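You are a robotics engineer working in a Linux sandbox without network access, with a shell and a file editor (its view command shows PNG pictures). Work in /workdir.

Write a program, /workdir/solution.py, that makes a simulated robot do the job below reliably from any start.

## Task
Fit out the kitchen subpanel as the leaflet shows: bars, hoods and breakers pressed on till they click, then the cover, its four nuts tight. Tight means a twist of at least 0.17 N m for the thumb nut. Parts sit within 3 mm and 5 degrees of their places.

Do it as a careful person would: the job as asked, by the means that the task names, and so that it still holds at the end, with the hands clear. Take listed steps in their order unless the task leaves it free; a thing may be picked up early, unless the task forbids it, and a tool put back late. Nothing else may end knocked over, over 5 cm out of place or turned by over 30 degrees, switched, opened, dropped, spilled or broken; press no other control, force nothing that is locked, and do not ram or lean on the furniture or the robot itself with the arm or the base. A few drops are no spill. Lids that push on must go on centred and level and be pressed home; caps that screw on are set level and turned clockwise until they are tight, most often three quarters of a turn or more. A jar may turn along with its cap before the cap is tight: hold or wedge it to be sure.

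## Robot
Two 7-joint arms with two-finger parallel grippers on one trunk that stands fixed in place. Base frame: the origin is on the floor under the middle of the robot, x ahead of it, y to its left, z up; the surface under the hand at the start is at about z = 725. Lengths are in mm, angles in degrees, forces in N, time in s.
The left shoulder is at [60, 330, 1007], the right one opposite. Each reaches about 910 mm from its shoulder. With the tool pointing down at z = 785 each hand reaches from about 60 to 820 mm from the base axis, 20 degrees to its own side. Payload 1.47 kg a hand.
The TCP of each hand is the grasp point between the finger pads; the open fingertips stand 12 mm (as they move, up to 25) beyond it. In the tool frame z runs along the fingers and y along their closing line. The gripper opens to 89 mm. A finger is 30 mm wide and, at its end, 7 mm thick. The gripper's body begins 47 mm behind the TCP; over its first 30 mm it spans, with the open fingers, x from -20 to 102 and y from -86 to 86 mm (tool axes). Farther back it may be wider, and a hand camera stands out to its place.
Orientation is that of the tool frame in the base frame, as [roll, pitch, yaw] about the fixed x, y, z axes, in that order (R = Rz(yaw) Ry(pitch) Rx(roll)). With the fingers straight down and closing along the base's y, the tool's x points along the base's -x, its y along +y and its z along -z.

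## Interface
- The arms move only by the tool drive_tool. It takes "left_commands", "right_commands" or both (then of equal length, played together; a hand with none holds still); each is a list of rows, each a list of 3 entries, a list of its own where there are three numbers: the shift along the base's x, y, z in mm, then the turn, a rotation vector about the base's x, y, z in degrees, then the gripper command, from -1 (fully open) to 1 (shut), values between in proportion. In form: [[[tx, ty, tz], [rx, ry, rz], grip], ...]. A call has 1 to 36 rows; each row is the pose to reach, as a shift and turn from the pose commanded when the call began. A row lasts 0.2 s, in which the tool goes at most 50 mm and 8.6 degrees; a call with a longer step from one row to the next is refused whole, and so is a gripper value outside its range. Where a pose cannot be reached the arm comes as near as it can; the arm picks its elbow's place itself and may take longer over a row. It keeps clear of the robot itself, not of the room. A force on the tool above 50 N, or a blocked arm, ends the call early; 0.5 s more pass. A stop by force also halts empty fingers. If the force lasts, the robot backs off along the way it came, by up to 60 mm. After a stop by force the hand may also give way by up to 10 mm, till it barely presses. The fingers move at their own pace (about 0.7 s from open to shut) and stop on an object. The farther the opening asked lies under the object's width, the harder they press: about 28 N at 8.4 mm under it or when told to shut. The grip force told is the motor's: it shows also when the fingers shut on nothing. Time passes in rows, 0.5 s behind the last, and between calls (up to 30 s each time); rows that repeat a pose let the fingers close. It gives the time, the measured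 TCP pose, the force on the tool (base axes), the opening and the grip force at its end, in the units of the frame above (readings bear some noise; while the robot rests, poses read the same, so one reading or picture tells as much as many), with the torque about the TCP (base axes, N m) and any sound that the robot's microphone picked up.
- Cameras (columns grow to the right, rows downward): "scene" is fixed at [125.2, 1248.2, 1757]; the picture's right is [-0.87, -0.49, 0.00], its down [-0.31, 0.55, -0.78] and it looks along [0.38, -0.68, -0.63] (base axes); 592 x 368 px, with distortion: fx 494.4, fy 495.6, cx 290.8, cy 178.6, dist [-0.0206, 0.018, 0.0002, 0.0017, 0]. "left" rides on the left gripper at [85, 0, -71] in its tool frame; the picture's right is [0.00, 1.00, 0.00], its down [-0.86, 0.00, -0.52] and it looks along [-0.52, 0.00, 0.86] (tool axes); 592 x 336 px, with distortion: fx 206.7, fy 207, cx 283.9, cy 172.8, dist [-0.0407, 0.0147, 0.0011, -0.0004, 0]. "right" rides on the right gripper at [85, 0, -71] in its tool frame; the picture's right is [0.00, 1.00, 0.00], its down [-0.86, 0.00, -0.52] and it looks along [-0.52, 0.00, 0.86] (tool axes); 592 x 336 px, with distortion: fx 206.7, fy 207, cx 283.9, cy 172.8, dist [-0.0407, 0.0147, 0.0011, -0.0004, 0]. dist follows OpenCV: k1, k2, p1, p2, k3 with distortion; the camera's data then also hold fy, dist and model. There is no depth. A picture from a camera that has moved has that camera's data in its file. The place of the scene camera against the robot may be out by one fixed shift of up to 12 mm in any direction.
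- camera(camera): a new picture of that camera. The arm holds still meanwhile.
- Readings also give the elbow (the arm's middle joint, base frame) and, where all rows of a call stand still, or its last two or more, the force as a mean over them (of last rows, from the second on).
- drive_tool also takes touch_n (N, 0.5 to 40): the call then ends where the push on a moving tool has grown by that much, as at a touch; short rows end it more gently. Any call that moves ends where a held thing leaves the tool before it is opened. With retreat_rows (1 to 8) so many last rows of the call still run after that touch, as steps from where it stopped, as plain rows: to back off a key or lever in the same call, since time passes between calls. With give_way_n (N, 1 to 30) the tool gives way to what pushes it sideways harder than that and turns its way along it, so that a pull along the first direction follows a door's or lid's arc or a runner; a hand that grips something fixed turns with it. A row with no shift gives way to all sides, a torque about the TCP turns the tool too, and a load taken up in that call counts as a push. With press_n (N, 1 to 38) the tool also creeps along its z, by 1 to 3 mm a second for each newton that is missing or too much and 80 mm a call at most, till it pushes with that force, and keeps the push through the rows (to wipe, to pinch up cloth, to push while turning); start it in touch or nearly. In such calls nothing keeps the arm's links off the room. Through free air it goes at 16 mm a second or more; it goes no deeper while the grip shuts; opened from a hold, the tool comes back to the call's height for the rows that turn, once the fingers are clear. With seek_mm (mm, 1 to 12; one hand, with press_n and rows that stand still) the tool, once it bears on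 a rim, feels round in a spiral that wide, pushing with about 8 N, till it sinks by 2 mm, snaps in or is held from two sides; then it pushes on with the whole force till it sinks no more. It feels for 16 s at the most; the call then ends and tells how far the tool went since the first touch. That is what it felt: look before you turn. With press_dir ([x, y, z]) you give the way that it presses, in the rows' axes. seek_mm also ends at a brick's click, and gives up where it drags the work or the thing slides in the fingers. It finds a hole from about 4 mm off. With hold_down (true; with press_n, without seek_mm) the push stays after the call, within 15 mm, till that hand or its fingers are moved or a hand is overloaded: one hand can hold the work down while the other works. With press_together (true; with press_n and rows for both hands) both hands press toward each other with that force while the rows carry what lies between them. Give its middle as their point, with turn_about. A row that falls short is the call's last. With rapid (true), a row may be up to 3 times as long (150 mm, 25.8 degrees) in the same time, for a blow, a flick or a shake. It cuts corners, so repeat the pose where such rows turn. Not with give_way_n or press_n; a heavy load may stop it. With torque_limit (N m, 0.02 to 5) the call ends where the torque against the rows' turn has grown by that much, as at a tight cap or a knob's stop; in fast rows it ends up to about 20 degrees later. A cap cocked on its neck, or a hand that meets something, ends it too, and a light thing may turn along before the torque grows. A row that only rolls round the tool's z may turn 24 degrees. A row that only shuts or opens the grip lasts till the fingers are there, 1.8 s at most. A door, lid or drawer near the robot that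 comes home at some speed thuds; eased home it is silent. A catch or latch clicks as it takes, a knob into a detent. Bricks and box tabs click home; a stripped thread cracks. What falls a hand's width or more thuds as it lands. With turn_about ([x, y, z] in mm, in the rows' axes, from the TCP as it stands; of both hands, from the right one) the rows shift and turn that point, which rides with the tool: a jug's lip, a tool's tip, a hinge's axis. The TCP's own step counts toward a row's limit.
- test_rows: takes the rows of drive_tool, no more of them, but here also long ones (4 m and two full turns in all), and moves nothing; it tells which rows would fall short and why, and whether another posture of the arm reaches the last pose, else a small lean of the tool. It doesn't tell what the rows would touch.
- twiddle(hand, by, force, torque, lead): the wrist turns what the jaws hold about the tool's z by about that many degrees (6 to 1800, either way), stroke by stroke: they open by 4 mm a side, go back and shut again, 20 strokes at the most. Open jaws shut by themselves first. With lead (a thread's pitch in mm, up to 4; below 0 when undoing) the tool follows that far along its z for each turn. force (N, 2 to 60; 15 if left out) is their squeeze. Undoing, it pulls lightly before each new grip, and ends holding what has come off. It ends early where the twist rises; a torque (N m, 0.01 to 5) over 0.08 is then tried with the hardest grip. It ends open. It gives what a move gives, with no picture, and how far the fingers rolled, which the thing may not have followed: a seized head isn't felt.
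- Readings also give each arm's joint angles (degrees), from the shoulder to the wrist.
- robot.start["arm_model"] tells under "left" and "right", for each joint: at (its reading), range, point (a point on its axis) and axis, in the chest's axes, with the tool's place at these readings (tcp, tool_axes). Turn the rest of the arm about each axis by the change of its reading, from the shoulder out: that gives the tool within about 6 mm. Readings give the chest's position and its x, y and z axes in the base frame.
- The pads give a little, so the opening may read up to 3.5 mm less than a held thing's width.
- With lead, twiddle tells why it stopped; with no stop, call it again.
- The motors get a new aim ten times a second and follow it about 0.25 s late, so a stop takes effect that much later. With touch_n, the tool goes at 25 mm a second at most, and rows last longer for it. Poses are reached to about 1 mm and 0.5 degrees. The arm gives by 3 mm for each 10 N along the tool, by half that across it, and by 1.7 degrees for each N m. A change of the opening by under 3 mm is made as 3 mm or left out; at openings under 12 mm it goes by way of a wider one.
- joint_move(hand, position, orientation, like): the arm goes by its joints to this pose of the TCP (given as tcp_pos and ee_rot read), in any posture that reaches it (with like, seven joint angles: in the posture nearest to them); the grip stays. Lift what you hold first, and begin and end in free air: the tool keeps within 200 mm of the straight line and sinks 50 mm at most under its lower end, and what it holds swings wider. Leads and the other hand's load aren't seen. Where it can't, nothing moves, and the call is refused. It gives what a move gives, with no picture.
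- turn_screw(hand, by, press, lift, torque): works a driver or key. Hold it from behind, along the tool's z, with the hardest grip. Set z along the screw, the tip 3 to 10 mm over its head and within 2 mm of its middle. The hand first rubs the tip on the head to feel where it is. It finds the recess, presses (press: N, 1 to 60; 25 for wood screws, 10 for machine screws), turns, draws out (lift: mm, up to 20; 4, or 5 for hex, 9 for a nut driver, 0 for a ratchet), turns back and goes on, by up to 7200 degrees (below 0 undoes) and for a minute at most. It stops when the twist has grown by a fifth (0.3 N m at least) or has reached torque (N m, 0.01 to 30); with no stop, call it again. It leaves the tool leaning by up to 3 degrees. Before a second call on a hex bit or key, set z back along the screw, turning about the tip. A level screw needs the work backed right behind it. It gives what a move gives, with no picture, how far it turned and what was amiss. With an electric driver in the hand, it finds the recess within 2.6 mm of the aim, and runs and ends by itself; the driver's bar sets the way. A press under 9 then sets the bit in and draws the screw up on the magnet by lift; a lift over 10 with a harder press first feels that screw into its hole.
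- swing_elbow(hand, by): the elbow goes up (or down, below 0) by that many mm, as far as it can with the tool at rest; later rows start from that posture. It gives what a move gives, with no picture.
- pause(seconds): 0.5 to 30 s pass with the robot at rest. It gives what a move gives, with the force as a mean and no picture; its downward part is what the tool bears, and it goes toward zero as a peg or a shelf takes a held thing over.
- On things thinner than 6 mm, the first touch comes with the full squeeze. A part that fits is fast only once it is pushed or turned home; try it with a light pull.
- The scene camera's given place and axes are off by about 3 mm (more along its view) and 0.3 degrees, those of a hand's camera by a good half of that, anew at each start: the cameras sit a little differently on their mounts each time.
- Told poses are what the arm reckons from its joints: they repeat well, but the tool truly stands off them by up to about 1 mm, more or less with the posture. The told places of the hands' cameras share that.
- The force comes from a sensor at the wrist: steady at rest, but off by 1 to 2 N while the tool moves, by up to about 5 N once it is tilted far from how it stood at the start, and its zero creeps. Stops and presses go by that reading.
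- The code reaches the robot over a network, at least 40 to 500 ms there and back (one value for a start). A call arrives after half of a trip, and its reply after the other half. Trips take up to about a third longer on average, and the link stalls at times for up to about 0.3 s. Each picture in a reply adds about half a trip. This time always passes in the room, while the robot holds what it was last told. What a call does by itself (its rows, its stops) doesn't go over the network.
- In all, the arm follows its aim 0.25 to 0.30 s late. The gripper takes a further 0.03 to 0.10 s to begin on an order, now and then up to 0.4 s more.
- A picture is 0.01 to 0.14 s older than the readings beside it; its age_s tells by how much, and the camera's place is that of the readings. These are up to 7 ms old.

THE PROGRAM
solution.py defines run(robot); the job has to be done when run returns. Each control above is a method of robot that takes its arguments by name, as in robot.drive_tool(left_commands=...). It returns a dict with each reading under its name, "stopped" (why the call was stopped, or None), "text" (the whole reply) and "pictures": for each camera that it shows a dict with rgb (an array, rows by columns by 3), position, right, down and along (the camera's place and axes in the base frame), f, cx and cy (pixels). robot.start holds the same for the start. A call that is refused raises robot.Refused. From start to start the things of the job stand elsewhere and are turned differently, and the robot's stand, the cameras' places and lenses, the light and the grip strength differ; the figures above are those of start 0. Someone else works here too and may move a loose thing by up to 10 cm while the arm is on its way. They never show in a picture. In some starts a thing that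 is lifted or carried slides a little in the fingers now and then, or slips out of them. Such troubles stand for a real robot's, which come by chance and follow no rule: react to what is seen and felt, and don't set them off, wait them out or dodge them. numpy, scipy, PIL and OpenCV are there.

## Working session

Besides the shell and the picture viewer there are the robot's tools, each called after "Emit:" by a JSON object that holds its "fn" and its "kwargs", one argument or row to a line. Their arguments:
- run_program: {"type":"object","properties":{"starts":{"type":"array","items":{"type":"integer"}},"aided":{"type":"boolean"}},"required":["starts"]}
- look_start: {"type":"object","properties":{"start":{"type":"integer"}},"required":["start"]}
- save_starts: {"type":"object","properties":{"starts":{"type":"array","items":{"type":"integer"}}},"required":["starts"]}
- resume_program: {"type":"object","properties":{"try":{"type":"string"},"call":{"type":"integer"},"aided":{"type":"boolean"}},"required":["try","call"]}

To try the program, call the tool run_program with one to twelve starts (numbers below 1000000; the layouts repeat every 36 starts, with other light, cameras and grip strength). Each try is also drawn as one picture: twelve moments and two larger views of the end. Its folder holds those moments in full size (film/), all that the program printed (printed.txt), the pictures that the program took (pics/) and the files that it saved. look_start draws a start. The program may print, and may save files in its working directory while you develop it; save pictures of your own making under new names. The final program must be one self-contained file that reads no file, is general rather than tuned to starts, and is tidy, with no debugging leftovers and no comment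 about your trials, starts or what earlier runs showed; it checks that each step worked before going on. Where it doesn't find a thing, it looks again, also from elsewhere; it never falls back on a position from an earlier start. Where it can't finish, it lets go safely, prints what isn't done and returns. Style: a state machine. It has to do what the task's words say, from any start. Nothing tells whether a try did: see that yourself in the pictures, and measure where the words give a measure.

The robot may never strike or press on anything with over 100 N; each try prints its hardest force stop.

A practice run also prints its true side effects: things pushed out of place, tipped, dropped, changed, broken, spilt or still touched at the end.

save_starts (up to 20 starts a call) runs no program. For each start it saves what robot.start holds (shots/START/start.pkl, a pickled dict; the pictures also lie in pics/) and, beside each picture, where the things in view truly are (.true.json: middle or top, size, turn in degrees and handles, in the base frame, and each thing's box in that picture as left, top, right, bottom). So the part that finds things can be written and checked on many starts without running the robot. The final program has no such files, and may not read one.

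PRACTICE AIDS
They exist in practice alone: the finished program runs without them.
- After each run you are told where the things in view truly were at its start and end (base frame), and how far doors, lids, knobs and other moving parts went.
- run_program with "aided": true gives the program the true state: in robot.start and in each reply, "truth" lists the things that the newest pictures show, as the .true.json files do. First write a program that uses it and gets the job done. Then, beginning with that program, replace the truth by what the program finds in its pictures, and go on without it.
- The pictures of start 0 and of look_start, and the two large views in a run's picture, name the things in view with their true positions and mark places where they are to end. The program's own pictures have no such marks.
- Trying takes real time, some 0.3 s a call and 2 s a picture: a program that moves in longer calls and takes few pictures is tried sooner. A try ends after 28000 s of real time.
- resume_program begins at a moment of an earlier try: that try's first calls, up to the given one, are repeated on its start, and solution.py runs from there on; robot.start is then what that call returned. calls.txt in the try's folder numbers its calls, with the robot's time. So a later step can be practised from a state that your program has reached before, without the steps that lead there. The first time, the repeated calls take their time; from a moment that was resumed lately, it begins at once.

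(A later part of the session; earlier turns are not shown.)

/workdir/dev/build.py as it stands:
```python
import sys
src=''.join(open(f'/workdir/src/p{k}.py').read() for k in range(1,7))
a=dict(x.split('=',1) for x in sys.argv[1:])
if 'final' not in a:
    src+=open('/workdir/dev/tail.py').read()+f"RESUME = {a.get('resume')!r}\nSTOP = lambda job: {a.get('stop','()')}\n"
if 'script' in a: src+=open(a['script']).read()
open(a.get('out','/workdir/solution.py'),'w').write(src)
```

Emit:
{"fn": "run_program", "kwargs": {
  "starts": [10,19,21,25,26,27,29,30]
}}

```text
start 10: the program ran to its end; ended at 514 s after 226 calls; force stops 0; side effects: none; picture: runs/044_start10/film.png
truly, at the start (base frame, mm): subpanel enclosure middle [655.0, 210.0, 764.0], turned -90.0 degrees; panel cover middle [645.0, 648.0, 739.0], turned 179.0 degrees; neutral bar middle [481.0, -181.0, 734.0], turned -172.0 degrees; ground bar middle [504.0, 425.0, 734.0], turned -165.0 degrees; lug hood middle [466.0, 179.0, 734.0], turned 51.0 degrees; lug hood middle [421.0, -108.0, 734.0], turned 140.0 degrees; double breaker middle [656.0, -138.0, 750.0], turned -167.0 degrees; ground fault breaker middle [503.0, 66.0, 737.0], turned -155.0 degrees; single breaker middle [612.0, -27.0, 737.0], turned 100.0 degrees; single breaker middle [735.0, -263.0, 737.0], turned -18.0 degrees; ground fault breaker middle [486.0, -36.0, 737.0], turned 115.0 degrees; single breaker middle [784.0, -89.0, 737.0], turned -34.0 degrees; single breaker middle [627.0, -302.0, 737.0], turned 30.0 degrees; thumb nut middle [485.0, 289.0, 733.0], turned -134.0 degrees; thumb nut middle [431.0, 280.0, 733.0], turned -3.0 degrees; thumb nut middle [444.0, 66.0, 733.0], turned 61.0 degrees
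truly, at the end (base frame, mm): subpanel enclosure middle [655.0, 210.0, 764.0], turned -90.0 degrees; panel cover middle [645.0, 648.0, 739.0], turned 179.0 degrees; neutral bar middle [708.0, 265.0, 770.0], turned 90.0 degrees; ground bar middle [504.0, 425.0, 734.0], turned -165.0 degrees; lug hood middle [466.0, 179.0, 734.0], turned 51.0 degrees; lug hood middle [421.0, -108.0, 734.0], turned 140.0 degrees; single breaker middle [735.0, -263.0, 737.0], turned -18.0 degrees; single breaker middle [784.0, -89.0, 737.0], turned -34.0 degrees; single breaker middle [627.0, -302.0, 737.0], turned 30.0 degrees; thumb nut middle [485.0, 289.0, 733.0], turned -134.0 degrees; thumb nut middle [431.0, 280.0, 733.0], turned -3.0 degrees; thumb nut middle [485.0, 238.0, 733.0], turned -151.0 degrees; leaflet middle [943.0, 189.0, 858.0], turned -88.0 degrees
33 Setback in pick: the fingers missed the neutral bar
79 Setback in insert: the neutral bar slipped out
142 Setback in put_down: the neutral bar slipped out
181 Setback in insert: the neutral bar slipped out
left: 15 t 514.3 real 562

start 19: the program ran to its end; ended at 315 s after 163 calls; force stops 0; side effects: none; picture: runs/044_start19/film.png
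truly, at the start (base frame, mm): subpanel enclosure middle [732.0, 116.0, 764.0], turned -90.0 degrees; panel cover middle [641.0, 489.0, 739.0], turned -110.0 degrees; neutral bar middle [482.0, -62.0, 734.0], turned 92.0 degrees; ground bar middle [562.0, 239.0, 734.0], turned -148.0 degrees; lug hood middle [577.0, 51.0, 734.0], turned -9.0 degrees; lug hood middle [539.0, -96.0, 734.0], turned 103.0 degrees; double breaker middle [738.0, -182.0, 750.0], turned -57.0 degrees; ground fault breaker middle [771.0, -352.0, 737.0], turned 79.0 degrees; single breaker middle [875.0, -270.0, 737.0], turned -55.0 degrees; single breaker middle [871.0, -120.0, 737.0], turned 38.0 degrees; ground fault breaker middle [579.0, -164.0, 737.0], turned 129.0 degrees; single breaker middle [628.0, -248.0, 758.0], turned -83.0 degrees; single breaker middle [597.0, -363.0, 737.0], turned 108.0 degrees; thumb nut middle [570.0, -15.0, 733.0], turned 78.0 degrees; thumb nut middle [499.0, 117.0, 733.0], turned -127.0 degrees; thumb nut middle [552.0, 95.0, 733.0], turned -9.0 degrees
truly, at the end (base frame, mm): subpanel enclosure middle [639.0, 103.0, 764.0], turned -90.0 degrees; panel cover middle [641.0, 489.0, 739.0], turned -110.0 degrees; neutral bar middle [692.0, 158.0, 770.0], turned 90.0 degrees; ground bar middle [492.0, 637.0, 734.0], turned -90.0 degrees; lug hood middle [551.0, -283.0, 734.0], turned 30.0 degrees; lug hood middle [539.0, -96.0, 734.0], turned 103.0 degrees; double breaker middle [738.0, -182.0, 750.0], turned -57.0 degrees; ground fault breaker middle [771.0, -352.0, 737.0], turned 79.0 degrees; single breaker middle [875.0, -270.0, 737.0], turned -55.0 degrees; single breaker middle [871.0, -120.0, 737.0], turned 38.0 degrees; ground fault breaker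 middle [579.0, -164.0, 737.0], turned 129.0 degrees; single breaker middle [628.0, -248.0, 758.0], turned -83.0 degrees; single breaker middle [597.0, -363.0, 737.0], turned 108.0 degrees; thumb nut middle [491.0, -344.0, 733.0], turned 46.0 degrees; thumb nut middle [499.0, 117.0, 733.0], turned -127.0 degrees; thumb nut middle [490.0, 296.0, 733.0], turned 44.0 degrees
99 Setback in hand_over: the neutral bar doesn't sit in the other hand as it should
left: 15 t 314.7 real 386

start 21: the program ran to its end; ended at 213 s after 115 calls; force stops 0; side effects: none; picture: runs/044_start21/film.png
truly, at the start (base frame, mm): subpanel enclosure middle [674.0, 111.0, 764.0], turned -94.0 degrees; panel cover middle [583.0, 526.0, 739.0], turned -98.0 degrees; neutral bar middle [472.0, 99.0, 734.0], turned 116.0 degrees; ground bar middle [645.0, 322.0, 734.0], turned -2.0 degrees; lug hood middle [474.0, -106.0, 734.0], turned 124.0 degrees; lug hood middle [436.0, -17.0, 734.0], turned 139.0 degrees; double breaker middle [780.0, -338.0, 750.0], turned 46.0 degrees; ground fault breaker middle [506.0, -296.0, 737.0], turned -135.0 degrees; single breaker middle [606.0, -408.0, 737.0], turned -31.0 degrees; single breaker middle [596.0, -169.0, 737.0], turned -115.0 degrees; ground fault breaker middle [492.0, -405.0, 737.0], turned -28.0 degrees; single breaker middle [609.0, -281.0, 737.0], turned 49.0 degrees; single breaker middle [730.0, -153.0, 737.0], turned -161.0 degrees; thumb nut middle [481.0, 309.0, 733.0], turned 136.0 degrees; thumb nut middle [424.0, 238.0, 733.0], turned 66.0 degrees; thumb nut middle [475.0, -182.0, 733.0], turned -137.0 degrees
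truly, at the end (base frame, mm): subpanel enclosure middle [640.0, 100.0, 764.0], turned -92.0 degrees; panel cover middle [583.0, 526.0, 739.0], turned -98.0 degrees; neutral bar middle [695.0, 153.0, 770.0], turned 88.0 degrees; ground bar middle [645.0, 322.0, 734.0], turned -2.0 degrees; lug hood middle [474.0, -106.0, 734.0], turned 124.0 degrees; lug hood middle [436.0, -17.0, 734.0], turned 139.0 degrees; double breaker middle [780.0, -338.0, 750.0], turned 46.0 degrees; ground fault breaker middle [506.0, -296.0, 737.0], turned -135.0 degrees; single breaker middle [606.0, -408.0, 737.0], turned -31.0 degrees; single breaker middle [596.0, -169.0, 737.0], turned -115.0 degrees; ground fault breaker middle [492.0, -405.0, 737.0], turned -28.0 degrees; single breaker middle [609.0, -281.0, 737.0], turned 49.0 degrees; single breaker middle [730.0, -153.0, 737.0], turned -161.0 degrees; thumb nut middle [481.0, 309.0, 733.0], turned 136.0 degrees; thumb nut middle [424.0, 238.0, 733.0], turned 66.0 degrees; thumb nut middle [475.0, -182.0, 733.0], turned -137.0 degrees
51 Setback in hand_over: the neutral bar doesn't sit in the other hand as it should
left: 15 t 212.9 real 281

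start 25: the program ran to its end; ended at 279 s after 132 calls; force stops 0; side effects: none; picture: runs/044_start25/film.png
truly, at the start (base frame, mm): subpanel enclosure middle [655.0, 210.0, 764.0], turned -90.0 degrees; panel cover middle [577.0, 612.0, 739.0], turned 110.0 degrees; neutral bar middle [486.0, 167.0, 734.0], turned -67.0 degrees; ground bar middle [512.0, 287.0, 736.0], turned -96.0 degrees; lug hood middle [430.0, 308.0, 734.0], turned 22.0 degrees; lug hood middle [476.0, 54.0, 734.0], turned 157.0 degrees; double breaker middle [644.0, -262.0, 750.0], turned -122.0 degrees; ground fault breaker middle [742.0, -141.0, 737.0], turned 28.0 degrees; single breaker middle [569.0, -57.0, 737.0], turned -69.0 degrees; single breaker middle [780.0, -241.0, 737.0], turned 31.0 degrees; ground fault breaker middle [442.0, -124.0, 737.0], turned 159.0 degrees; single breaker middle [747.0, -47.0, 737.0], turned -62.0 degrees; single breaker middle [511.0, -262.0, 737.0], turned 167.0 degrees; thumb nut middle [475.0, 375.0, 733.0], turned -141.0 degrees; thumb nut middle [424.0, 259.0, 733.0], turned -17.0 degrees; thumb nut middle [430.0, 72.0, 733.0], turned 175.0 degrees
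truly, at the end (base frame, mm): subpanel enclosure middle [655.0, 210.0, 764.0], turned -90.0 degrees; panel cover middle [577.0, 612.0, 739.0], turned 110.0 degrees; neutral bar middle [708.0, 265.0, 770.0], turned 90.0 degrees; ground bar middle [512.0, 287.0, 736.0], turned -96.0 degrees; lug hood middle [430.0, 308.0, 734.0], turned 22.0 degrees; lug hood middle [476.0, 54.0, 734.0], turned 157.0 degrees; double breaker middle [644.0, -262.0, 750.0], turned -122.0 degrees; ground fault breaker middle [742.0, -141.0, 737.0], turned 28.0 degrees; single breaker middle [569.0, -57.0, 737.0], turned -69.0 degrees; single breaker middle [780.0, -241.0, 737.0], turned 31.0 degrees; ground fault breaker middle [442.0, -124.0, 737.0], turned 159.0 degrees; single breaker middle [747.0, -47.0, 737.0], turned -62.0 degrees; single breaker middle [511.0, -262.0, 737.0], turned 167.0 degrees; thumb nut middle [475.0, 375.0, 733.0], turned -141.0 degrees; thumb nut middle [424.0, 259.0, 733.0], turned -17.0 degrees; thumb nut middle [430.0, 72.0, 733.0], turned 175.0 degrees
36 Setback in pick: something is in the way at the neutral bar
72 Setback in hand_over: the neutral bar doesn't sit in the fingers as it should
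left: 15 t 278.6 real 326

start 26: the program ran to its end; ended at 191 s after 90 calls; force stops 0; side effects: none; picture: runs/044_start26/film.png
truly, at the start (base frame, mm): subpanel enclosure middle [685.0, 222.0, 764.0], turned -87.0 degrees; panel cover middle [677.0, 613.0, 739.0], turned 84.0 degrees; neutral bar middle [405.0, -79.0, 734.0], turned -86.0 degrees; ground bar middle [510.0, 200.0, 734.0], turned 75.0 degrees; lug hood middle [523.0, 126.0, 734.0], turned 90.0 degrees; lug hood middle [441.0, 115.0, 734.0], turned 80.0 degrees; double breaker middle [705.0, -216.0, 750.0], turned 160.0 degrees; ground fault breaker middle [586.0, -148.0, 737.0], turned 101.0 degrees; single breaker middle [459.0, -262.0, 737.0], turned -142.0 degrees; single breaker middle [479.0, -144.0, 737.0], turned -122.0 degrees; ground fault breaker middle [681.0, -120.0, 737.0], turned 114.0 degrees; single breaker middle [709.0, -35.0, 737.0], turned -167.0 degrees; single breaker middle [519.0, -8.0, 737.0], turned 30.0 degrees; thumb nut middle [525.0, 391.0, 733.0], turned -43.0 degrees; thumb nut middle [427.0, 265.0, 733.0], turned -56.0 degrees; thumb nut middle [524.0, 278.0, 733.0], turned 3.0 degrees
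truly, at the end (base frame, mm): subpanel enclosure middle [685.0, 222.0, 764.0], turned -87.0 degrees; panel cover middle [677.0, 613.0, 739.0], turned 84.0 degrees; neutral bar middle [736.0, 280.0, 770.0], turned -87.0 degrees; ground bar middle [510.0, 200.0, 734.0], turned 75.0 degrees; lug hood middle [523.0, 126.0, 734.0], turned 90.0 degrees; lug hood middle [441.0, 115.0, 734.0], turned 80.0 degrees; double breaker middle [705.0, -216.0, 750.0], turned 160.0 degrees; ground fault breaker middle [586.0, -148.0, 737.0], turned 101.0 degrees; single breaker middle [459.0, -262.0, 737.0], turned -142.0 degrees; single breaker middle [479.0, -144.0, 737.0], turned -122.0 degrees; ground fault breaker middle [681.0, -120.0, 737.0], turned 114.0 degrees; single breaker middle [709.0, -35.0, 737.0], turned -167.0 degrees; single breaker middle [519.0, -8.0, 737.0], turned 30.0 degrees; thumb nut middle [525.0, 391.0, 733.0], turned -43.0 degrees; thumb nut middle [427.0, 265.0, 733.0], turned -56.0 degrees; thumb nut middle [524.0, 278.0, 733.0], turned 3.0 degrees
36 Setback in pick: something is in the way at the neutral bar
left: 15 t 190.8 real 249

start 27: the program ran to its end; ended at 233 s after 99 calls; force stops 0; side effects: none; picture: runs/044_start27/film.png
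truly, at the start (base frame, mm): subpanel enclosure middle [674.0, 150.0, 764.0], turned 85.0 degrees; panel cover middle [709.0, 588.0, 739.0], turned -161.0 degrees; neutral bar middle [481.0, 4.0, 734.0], turned -47.0 degrees; ground bar middle [479.0, 265.0, 734.0], turned 66.0 degrees; lug hood middle [683.0, 398.0, 734.0], turned 22.0 degrees; lug hood middle [611.0, -67.0, 734.0], turned 20.0 degrees; double breaker middle [704.0, -277.0, 750.0], turned -140.0 degrees; ground fault breaker middle [808.0, -126.0, 737.0], turned -76.0 degrees; single breaker middle [582.0, -157.0, 737.0], turned -180.0 degrees; single breaker middle [457.0, -223.0, 737.0], turned 57.0 degrees; ground fault breaker middle [683.0, -145.0, 737.0], turned 156.0 degrees; single breaker middle [482.0, -104.0, 737.0], turned 47.0 degrees; single breaker middle [574.0, -313.0, 737.0], turned 134.0 degrees; thumb nut middle [454.0, 431.0, 733.0], turned -151.0 degrees; thumb nut middle [532.0, 366.0, 733.0], turned 122.0 degrees; thumb nut middle [508.0, 94.0, 733.0], turned -76.0 degrees
truly, at the end (base frame, mm): subpanel enclosure middle [674.0, 150.0, 764.0], turned 85.0 degrees; panel cover middle [709.0, 588.0, 739.0], turned -161.0 degrees; neutral bar middle [617.0, 100.0, 770.0], turned 85.0 degrees; ground bar middle [479.0, 265.0, 734.0], turned 66.0 degrees; lug hood middle [683.0, 398.0, 734.0], turned 22.0 degrees; lug hood middle [611.0, -67.0, 734.0], turned 20.0 degrees; double breaker middle [704.0, -277.0, 750.0], turned -140.0 degrees; single breaker middle [582.0, -157.0, 737.0], turned -180.0 degrees; single breaker middle [457.0, -223.0, 737.0], turned 57.0 degrees; ground fault breaker middle [683.0, -145.0, 737.0], turned 156.0 degrees; single breaker middle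 [482.0, -104.0, 737.0], turned 47.0 degrees; single breaker middle [574.0, -313.0, 737.0], turned 134.0 degrees; thumb nut middle [454.0, 431.0, 733.0], turned -151.0 degrees; thumb nut middle [532.0, 366.0, 733.0], turned 122.0 degrees; thumb nut middle [508.0, 94.0, 733.0], turned -76.0 degrees; thumb nut middle [515.0, 174.0, 733.0], turned 76.0 degrees
35 Setback in hand_over: the neutral bar doesn't sit in the fingers as it should
left: 15 t 232.3 real 308

start 29: the program ran to its end; ended at 248 s after 127 calls; force stops 0; side effects: none; picture: runs/044_start29/film.png
truly, at the start (base frame, mm): subpanel enclosure middle [655.0, 110.0, 764.0], turned -90.0 degrees; panel cover middle [669.0, 514.0, 739.0], turned 29.0 degrees; neutral bar middle [508.0, -215.0, 734.0], turned -106.0 degrees; ground bar middle [657.0, 311.0, 734.0], turned -175.0 degrees; lug hood middle [448.0, 366.0, 734.0], turned -121.0 degrees; lug hood middle [479.0, 118.0, 734.0], turned 146.0 degrees; double breaker middle [642.0, -97.0, 750.0], turned 159.0 degrees; ground fault breaker middle [739.0, -381.0, 737.0], turned 161.0 degrees; single breaker middle [533.0, -102.0, 737.0], turned -75.0 degrees; single breaker middle [748.0, -113.0, 737.0], turned 157.0 degrees; ground fault breaker middle [474.0, 10.0, 737.0], turned -85.0 degrees; single breaker middle [545.0, -331.0, 737.0], turned -131.0 degrees; single breaker middle [895.0, -200.0, 737.0], turned 7.0 degrees; thumb nut middle [505.0, 228.0, 733.0], turned 94.0 degrees; thumb nut middle [499.0, 185.0, 733.0], turned -15.0 degrees; thumb nut middle [580.0, -209.0, 733.0], turned 35.0 degrees
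truly, at the end (base frame, mm): subpanel enclosure middle [653.0, 137.0, 764.0], turned -92.0 degrees; panel cover middle [669.0, 514.0, 739.0], turned 29.0 degrees; neutral bar middle [708.0, 190.0, 770.0], turned 88.0 degrees; ground bar middle [514.0, 370.0, 734.0], turned 120.0 degrees; lug hood middle [448.0, 366.0, 734.0], turned -121.0 degrees; lug hood middle [479.0, 118.0, 734.0], turned 146.0 degrees; double breaker middle [642.0, -97.0, 750.0], turned 159.0 degrees; single breaker middle [533.0, -102.0, 737.0], turned -75.0 degrees; single breaker middle [748.0, -113.0, 737.0], turned 157.0 degrees; ground fault breaker middle [474.0, 10.0, 737.0], turned -85.0 degrees; single breaker middle [545.0, -331.0, 737.0], turned -131.0 degrees; single breaker middle [895.0, -200.0, 737.0], turned 7.0 degrees; thumb nut middle [505.0, 228.0, 733.0], turned 94.0 degrees; thumb nut middle [499.0, 185.0, 733.0], turned -15.0 degrees; thumb nut middle [580.0, -209.0, 733.0], turned 35.0 degrees; leaflet middle [938.0, 93.0, 858.0], turned -91.0 degrees
63 Setback in hand_over: the neutral bar doesn't sit in the other hand as it should
left: 15 t 247.5 real 323

start 30: the program ran to its end; ended at 222 s after 104 calls; force stops 0; side effects: none; picture: runs/044_start30/film.png
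truly, at the start (base frame, mm): subpanel enclosure middle [685.0, 243.0, 764.0], turned -95.0 degrees; panel cover middle [648.0, 605.0, 739.0], turned 175.0 degrees; neutral bar middle [565.0, -33.0, 734.0], turned -85.0 degrees; ground bar middle [497.0, 218.0, 734.0], turned -90.0 degrees; lug hood middle [535.0, 429.0, 734.0], turned 13.0 degrees; lug hood middle [466.0, 39.0, 734.0], turned 25.0 degrees; double breaker middle [743.0, -217.0, 750.0], turned 100.0 degrees; ground fault breaker middle [746.0, -99.0, 737.0], turned 30.0 degrees; single breaker middle [495.0, -79.0, 737.0], turned -167.0 degrees; single breaker middle [537.0, -275.0, 737.0], turned -50.0 degrees; ground fault breaker middle [651.0, -4.0, 737.0], turned 109.0 degrees; single breaker middle [493.0, 116.0, 737.0], turned 112.0 degrees; single breaker middle [471.0, -182.0, 737.0], turned -65.0 degrees; thumb nut middle [490.0, 378.0, 733.0], turned 83.0 degrees; thumb nut middle [407.0, 358.0, 733.0], turned -102.0 degrees; thumb nut middle [400.0, 143.0, 733.0], turned 82.0 degrees
truly, at the end (base frame, mm): subpanel enclosure middle [685.0, 243.0, 764.0], turned -95.0 degrees; panel cover middle [648.0, 605.0, 739.0], turned 175.0 degrees; neutral bar middle [743.0, 293.0, 770.0], turned 85.0 degrees; ground bar middle [497.0, 218.0, 734.0], turned -90.0 degrees; lug hood middle [535.0, 429.0, 734.0], turned 13.0 degrees; lug hood middle [466.0, 39.0, 734.0], turned 25.0 degrees; double breaker middle [743.0, -217.0, 750.0], turned 100.0 degrees; ground fault breaker middle [746.0, -99.0, 737.0], turned 30.0 degrees; single breaker middle [495.0, -79.0, 737.0], turned -167.0 degrees; single breaker middle [537.0, -275.0, 737.0], turned -50.0 degrees; ground fault breaker middle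 [651.0, -4.0, 737.0], turned 109.0 degrees; single breaker middle [493.0, 116.0, 737.0], turned 112.0 degrees; single breaker middle [471.0, -182.0, 737.0], turned -65.0 degrees; thumb nut middle [490.0, 378.0, 733.0], turned 83.0 degrees; thumb nut middle [407.0, 358.0, 733.0], turned -102.0 degrees; thumb nut middle [400.0, 143.0, 733.0], turned 82.0 degrees
40 Setback in hand_over: the neutral bar doesn't sit in the other hand as it should
left: 15 t 221.8 real 310
```

```bash
cd /workdir && python3 dev/build.py final=1 && cp solution.py final_v2.py && wc -l solution.py && awk 'length>120' solution.py | wc -l && python3 -m py_compile solution.py && grep -nE "open\(|pickle|truth|imwrite|\.save\(|DEBUG|debug|log\(|start [0-9]|trial" solution.py | head -20
```

```text
2143 solution.py
0
559:        warmth = np.log(rgb[:, 0] / rgb[:, 2])
566:        red, light, blue = np.log(self.rgb / self.bench + 0.04).transpose(2, 0, 1)
697:        warmth = cv2.dilate(np.log(view.rgb / view.bench + 0.04) @ (1, 0, -1), np.ones((7, 7)))
1751:                hand.wood = np.median(np.log(red / blue))
```

```bash
cd /workdir && sed -n 1,120p solution.py && ls runs | tail -5
```

```text
"""Fits out the kitchen subpanel as its leaflet shows.

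Both hand cameras survey the bench and every thing is matched with a model of its shape. A state
machine then works through the leaflet: bars, hoods, breakers, cover, nuts. Parts that lie on their
side are righted by passing them from hand to hand, and the enclosure is pulled nearer where a seat
is out of reach. Lengths are in mm, angles in degrees, forces in N; poses are 4 x 4 matrices.
"""
import itertools
from contextlib import suppress
from dataclasses import dataclass, replace
from functools import cached_property

import cv2
import numpy as np
from scipy.spatial.transform import Rotation

BENCH = 725.0
WORK_AREA = np.array([[380.0, -520.0], [960.0, 880.0]])
HANDS = ("left", "right")
FULLY_OPEN = 88.8
CAMERA = np.array([85.0, 0, -71, 1])
X, Y, Z = np.eye(3)
inverse = np.linalg.inv
norm = np.linalg.norm


# ---------------------------------------------------------------- geometry

def frame(turn=(0, 0, 0), at=(0, 0, 0)):
    """Poses from rotation vectors and positions; both may be stacks."""
    turn, at = np.broadcast_arrays(np.asarray(turn, float), np.asarray(at, float))
    pose = np.tile(np.eye(4), turn.shape[:-1] + (1, 1))
    matrices = Rotation.from_rotvec(turn.reshape(-1, 3).copy(), degrees=True).as_matrix()
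    pose[..., :3, :3] = matrices.reshape(turn.shape + (3,))
    pose[..., :3, 3] = at
    return pose


def shift(at):
    return frame(at=at)


def raised(pose, height):
    return shift(np.multiply.outer(height, Z)) @ pose


def backed(tool, distance):
    return tool @ shift(np.multiply.outer(distance, -Z))


def spin(angle):
    return frame(np.multiply.outer(angle, Z))


def from_axes(x, z, at):
    pose = shift(at)
    pose[..., :3, :3] = np.stack(np.broadcast_arrays(x, np.cross(z, x), z), -1)
    return pose


def apply(pose, points):
    return np.asarray(points, float) @ pose[:3, :3].T + pose[:3, 3]


def turn_of(pose):
    return Rotation.from_matrix(pose[..., :3, :3]).as_rotvec(degrees=True)


def tilt_of(tool):
    """How far a tool leans from pointing straight down."""
    return np.degrees(np.arccos(np.clip(-tool[..., 2, 2], -1, 1)))


def unit(vector):
    return vector / np.maximum(norm(vector, axis=-1, keepdims=True), 1e-9)


def heading(vector):
    return np.degrees(np.arctan2(vector[..., 1], vector[..., 0]))


def wrap(angle):
    return (angle + 180) % 360 - 180


def ramp(value, zero, one):
    return np.clip((value - zero) / (one - zero), 0, 1)


def grid(*ranges):
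    return np.stack(np.meshgrid(*ranges, indexing="ij"), -1).reshape(-1, len(ranges)).astype(float)


def steps(reach, step):
    return np.arange(-(reach // step), reach // step + 1) * step


class Boxes:
    """A set of oriented boxes, for collisions and lines of sight."""

    CORNERS = grid((-1, 1), (-1, 1), (-1, 1))

    def __init__(self, poses=(), halves=()):
        self.poses = np.reshape(poses, (-1, 4, 4))
        self.halves = np.reshape(halves, (-1, 3))

    @classmethod
    def spanning(cls, spans):
        spans = np.array(spans, float)
        return cls(shift(spans.mean(2)), np.ptp(spans, axis=2) / 2)

    def __add__(self, other):
        return Boxes(np.concatenate([self.poses, other.poses]), np.concatenate([self.halves, other.halves]))

    def at(self, pose):
        return Boxes(pose @ self.poses, self.halves)

    def grown(self, margin):
        return Boxes(self.poses, np.maximum(self.halves + margin, 0))

044_start25
044_start26
044_start27
044_start29
044_start30
```

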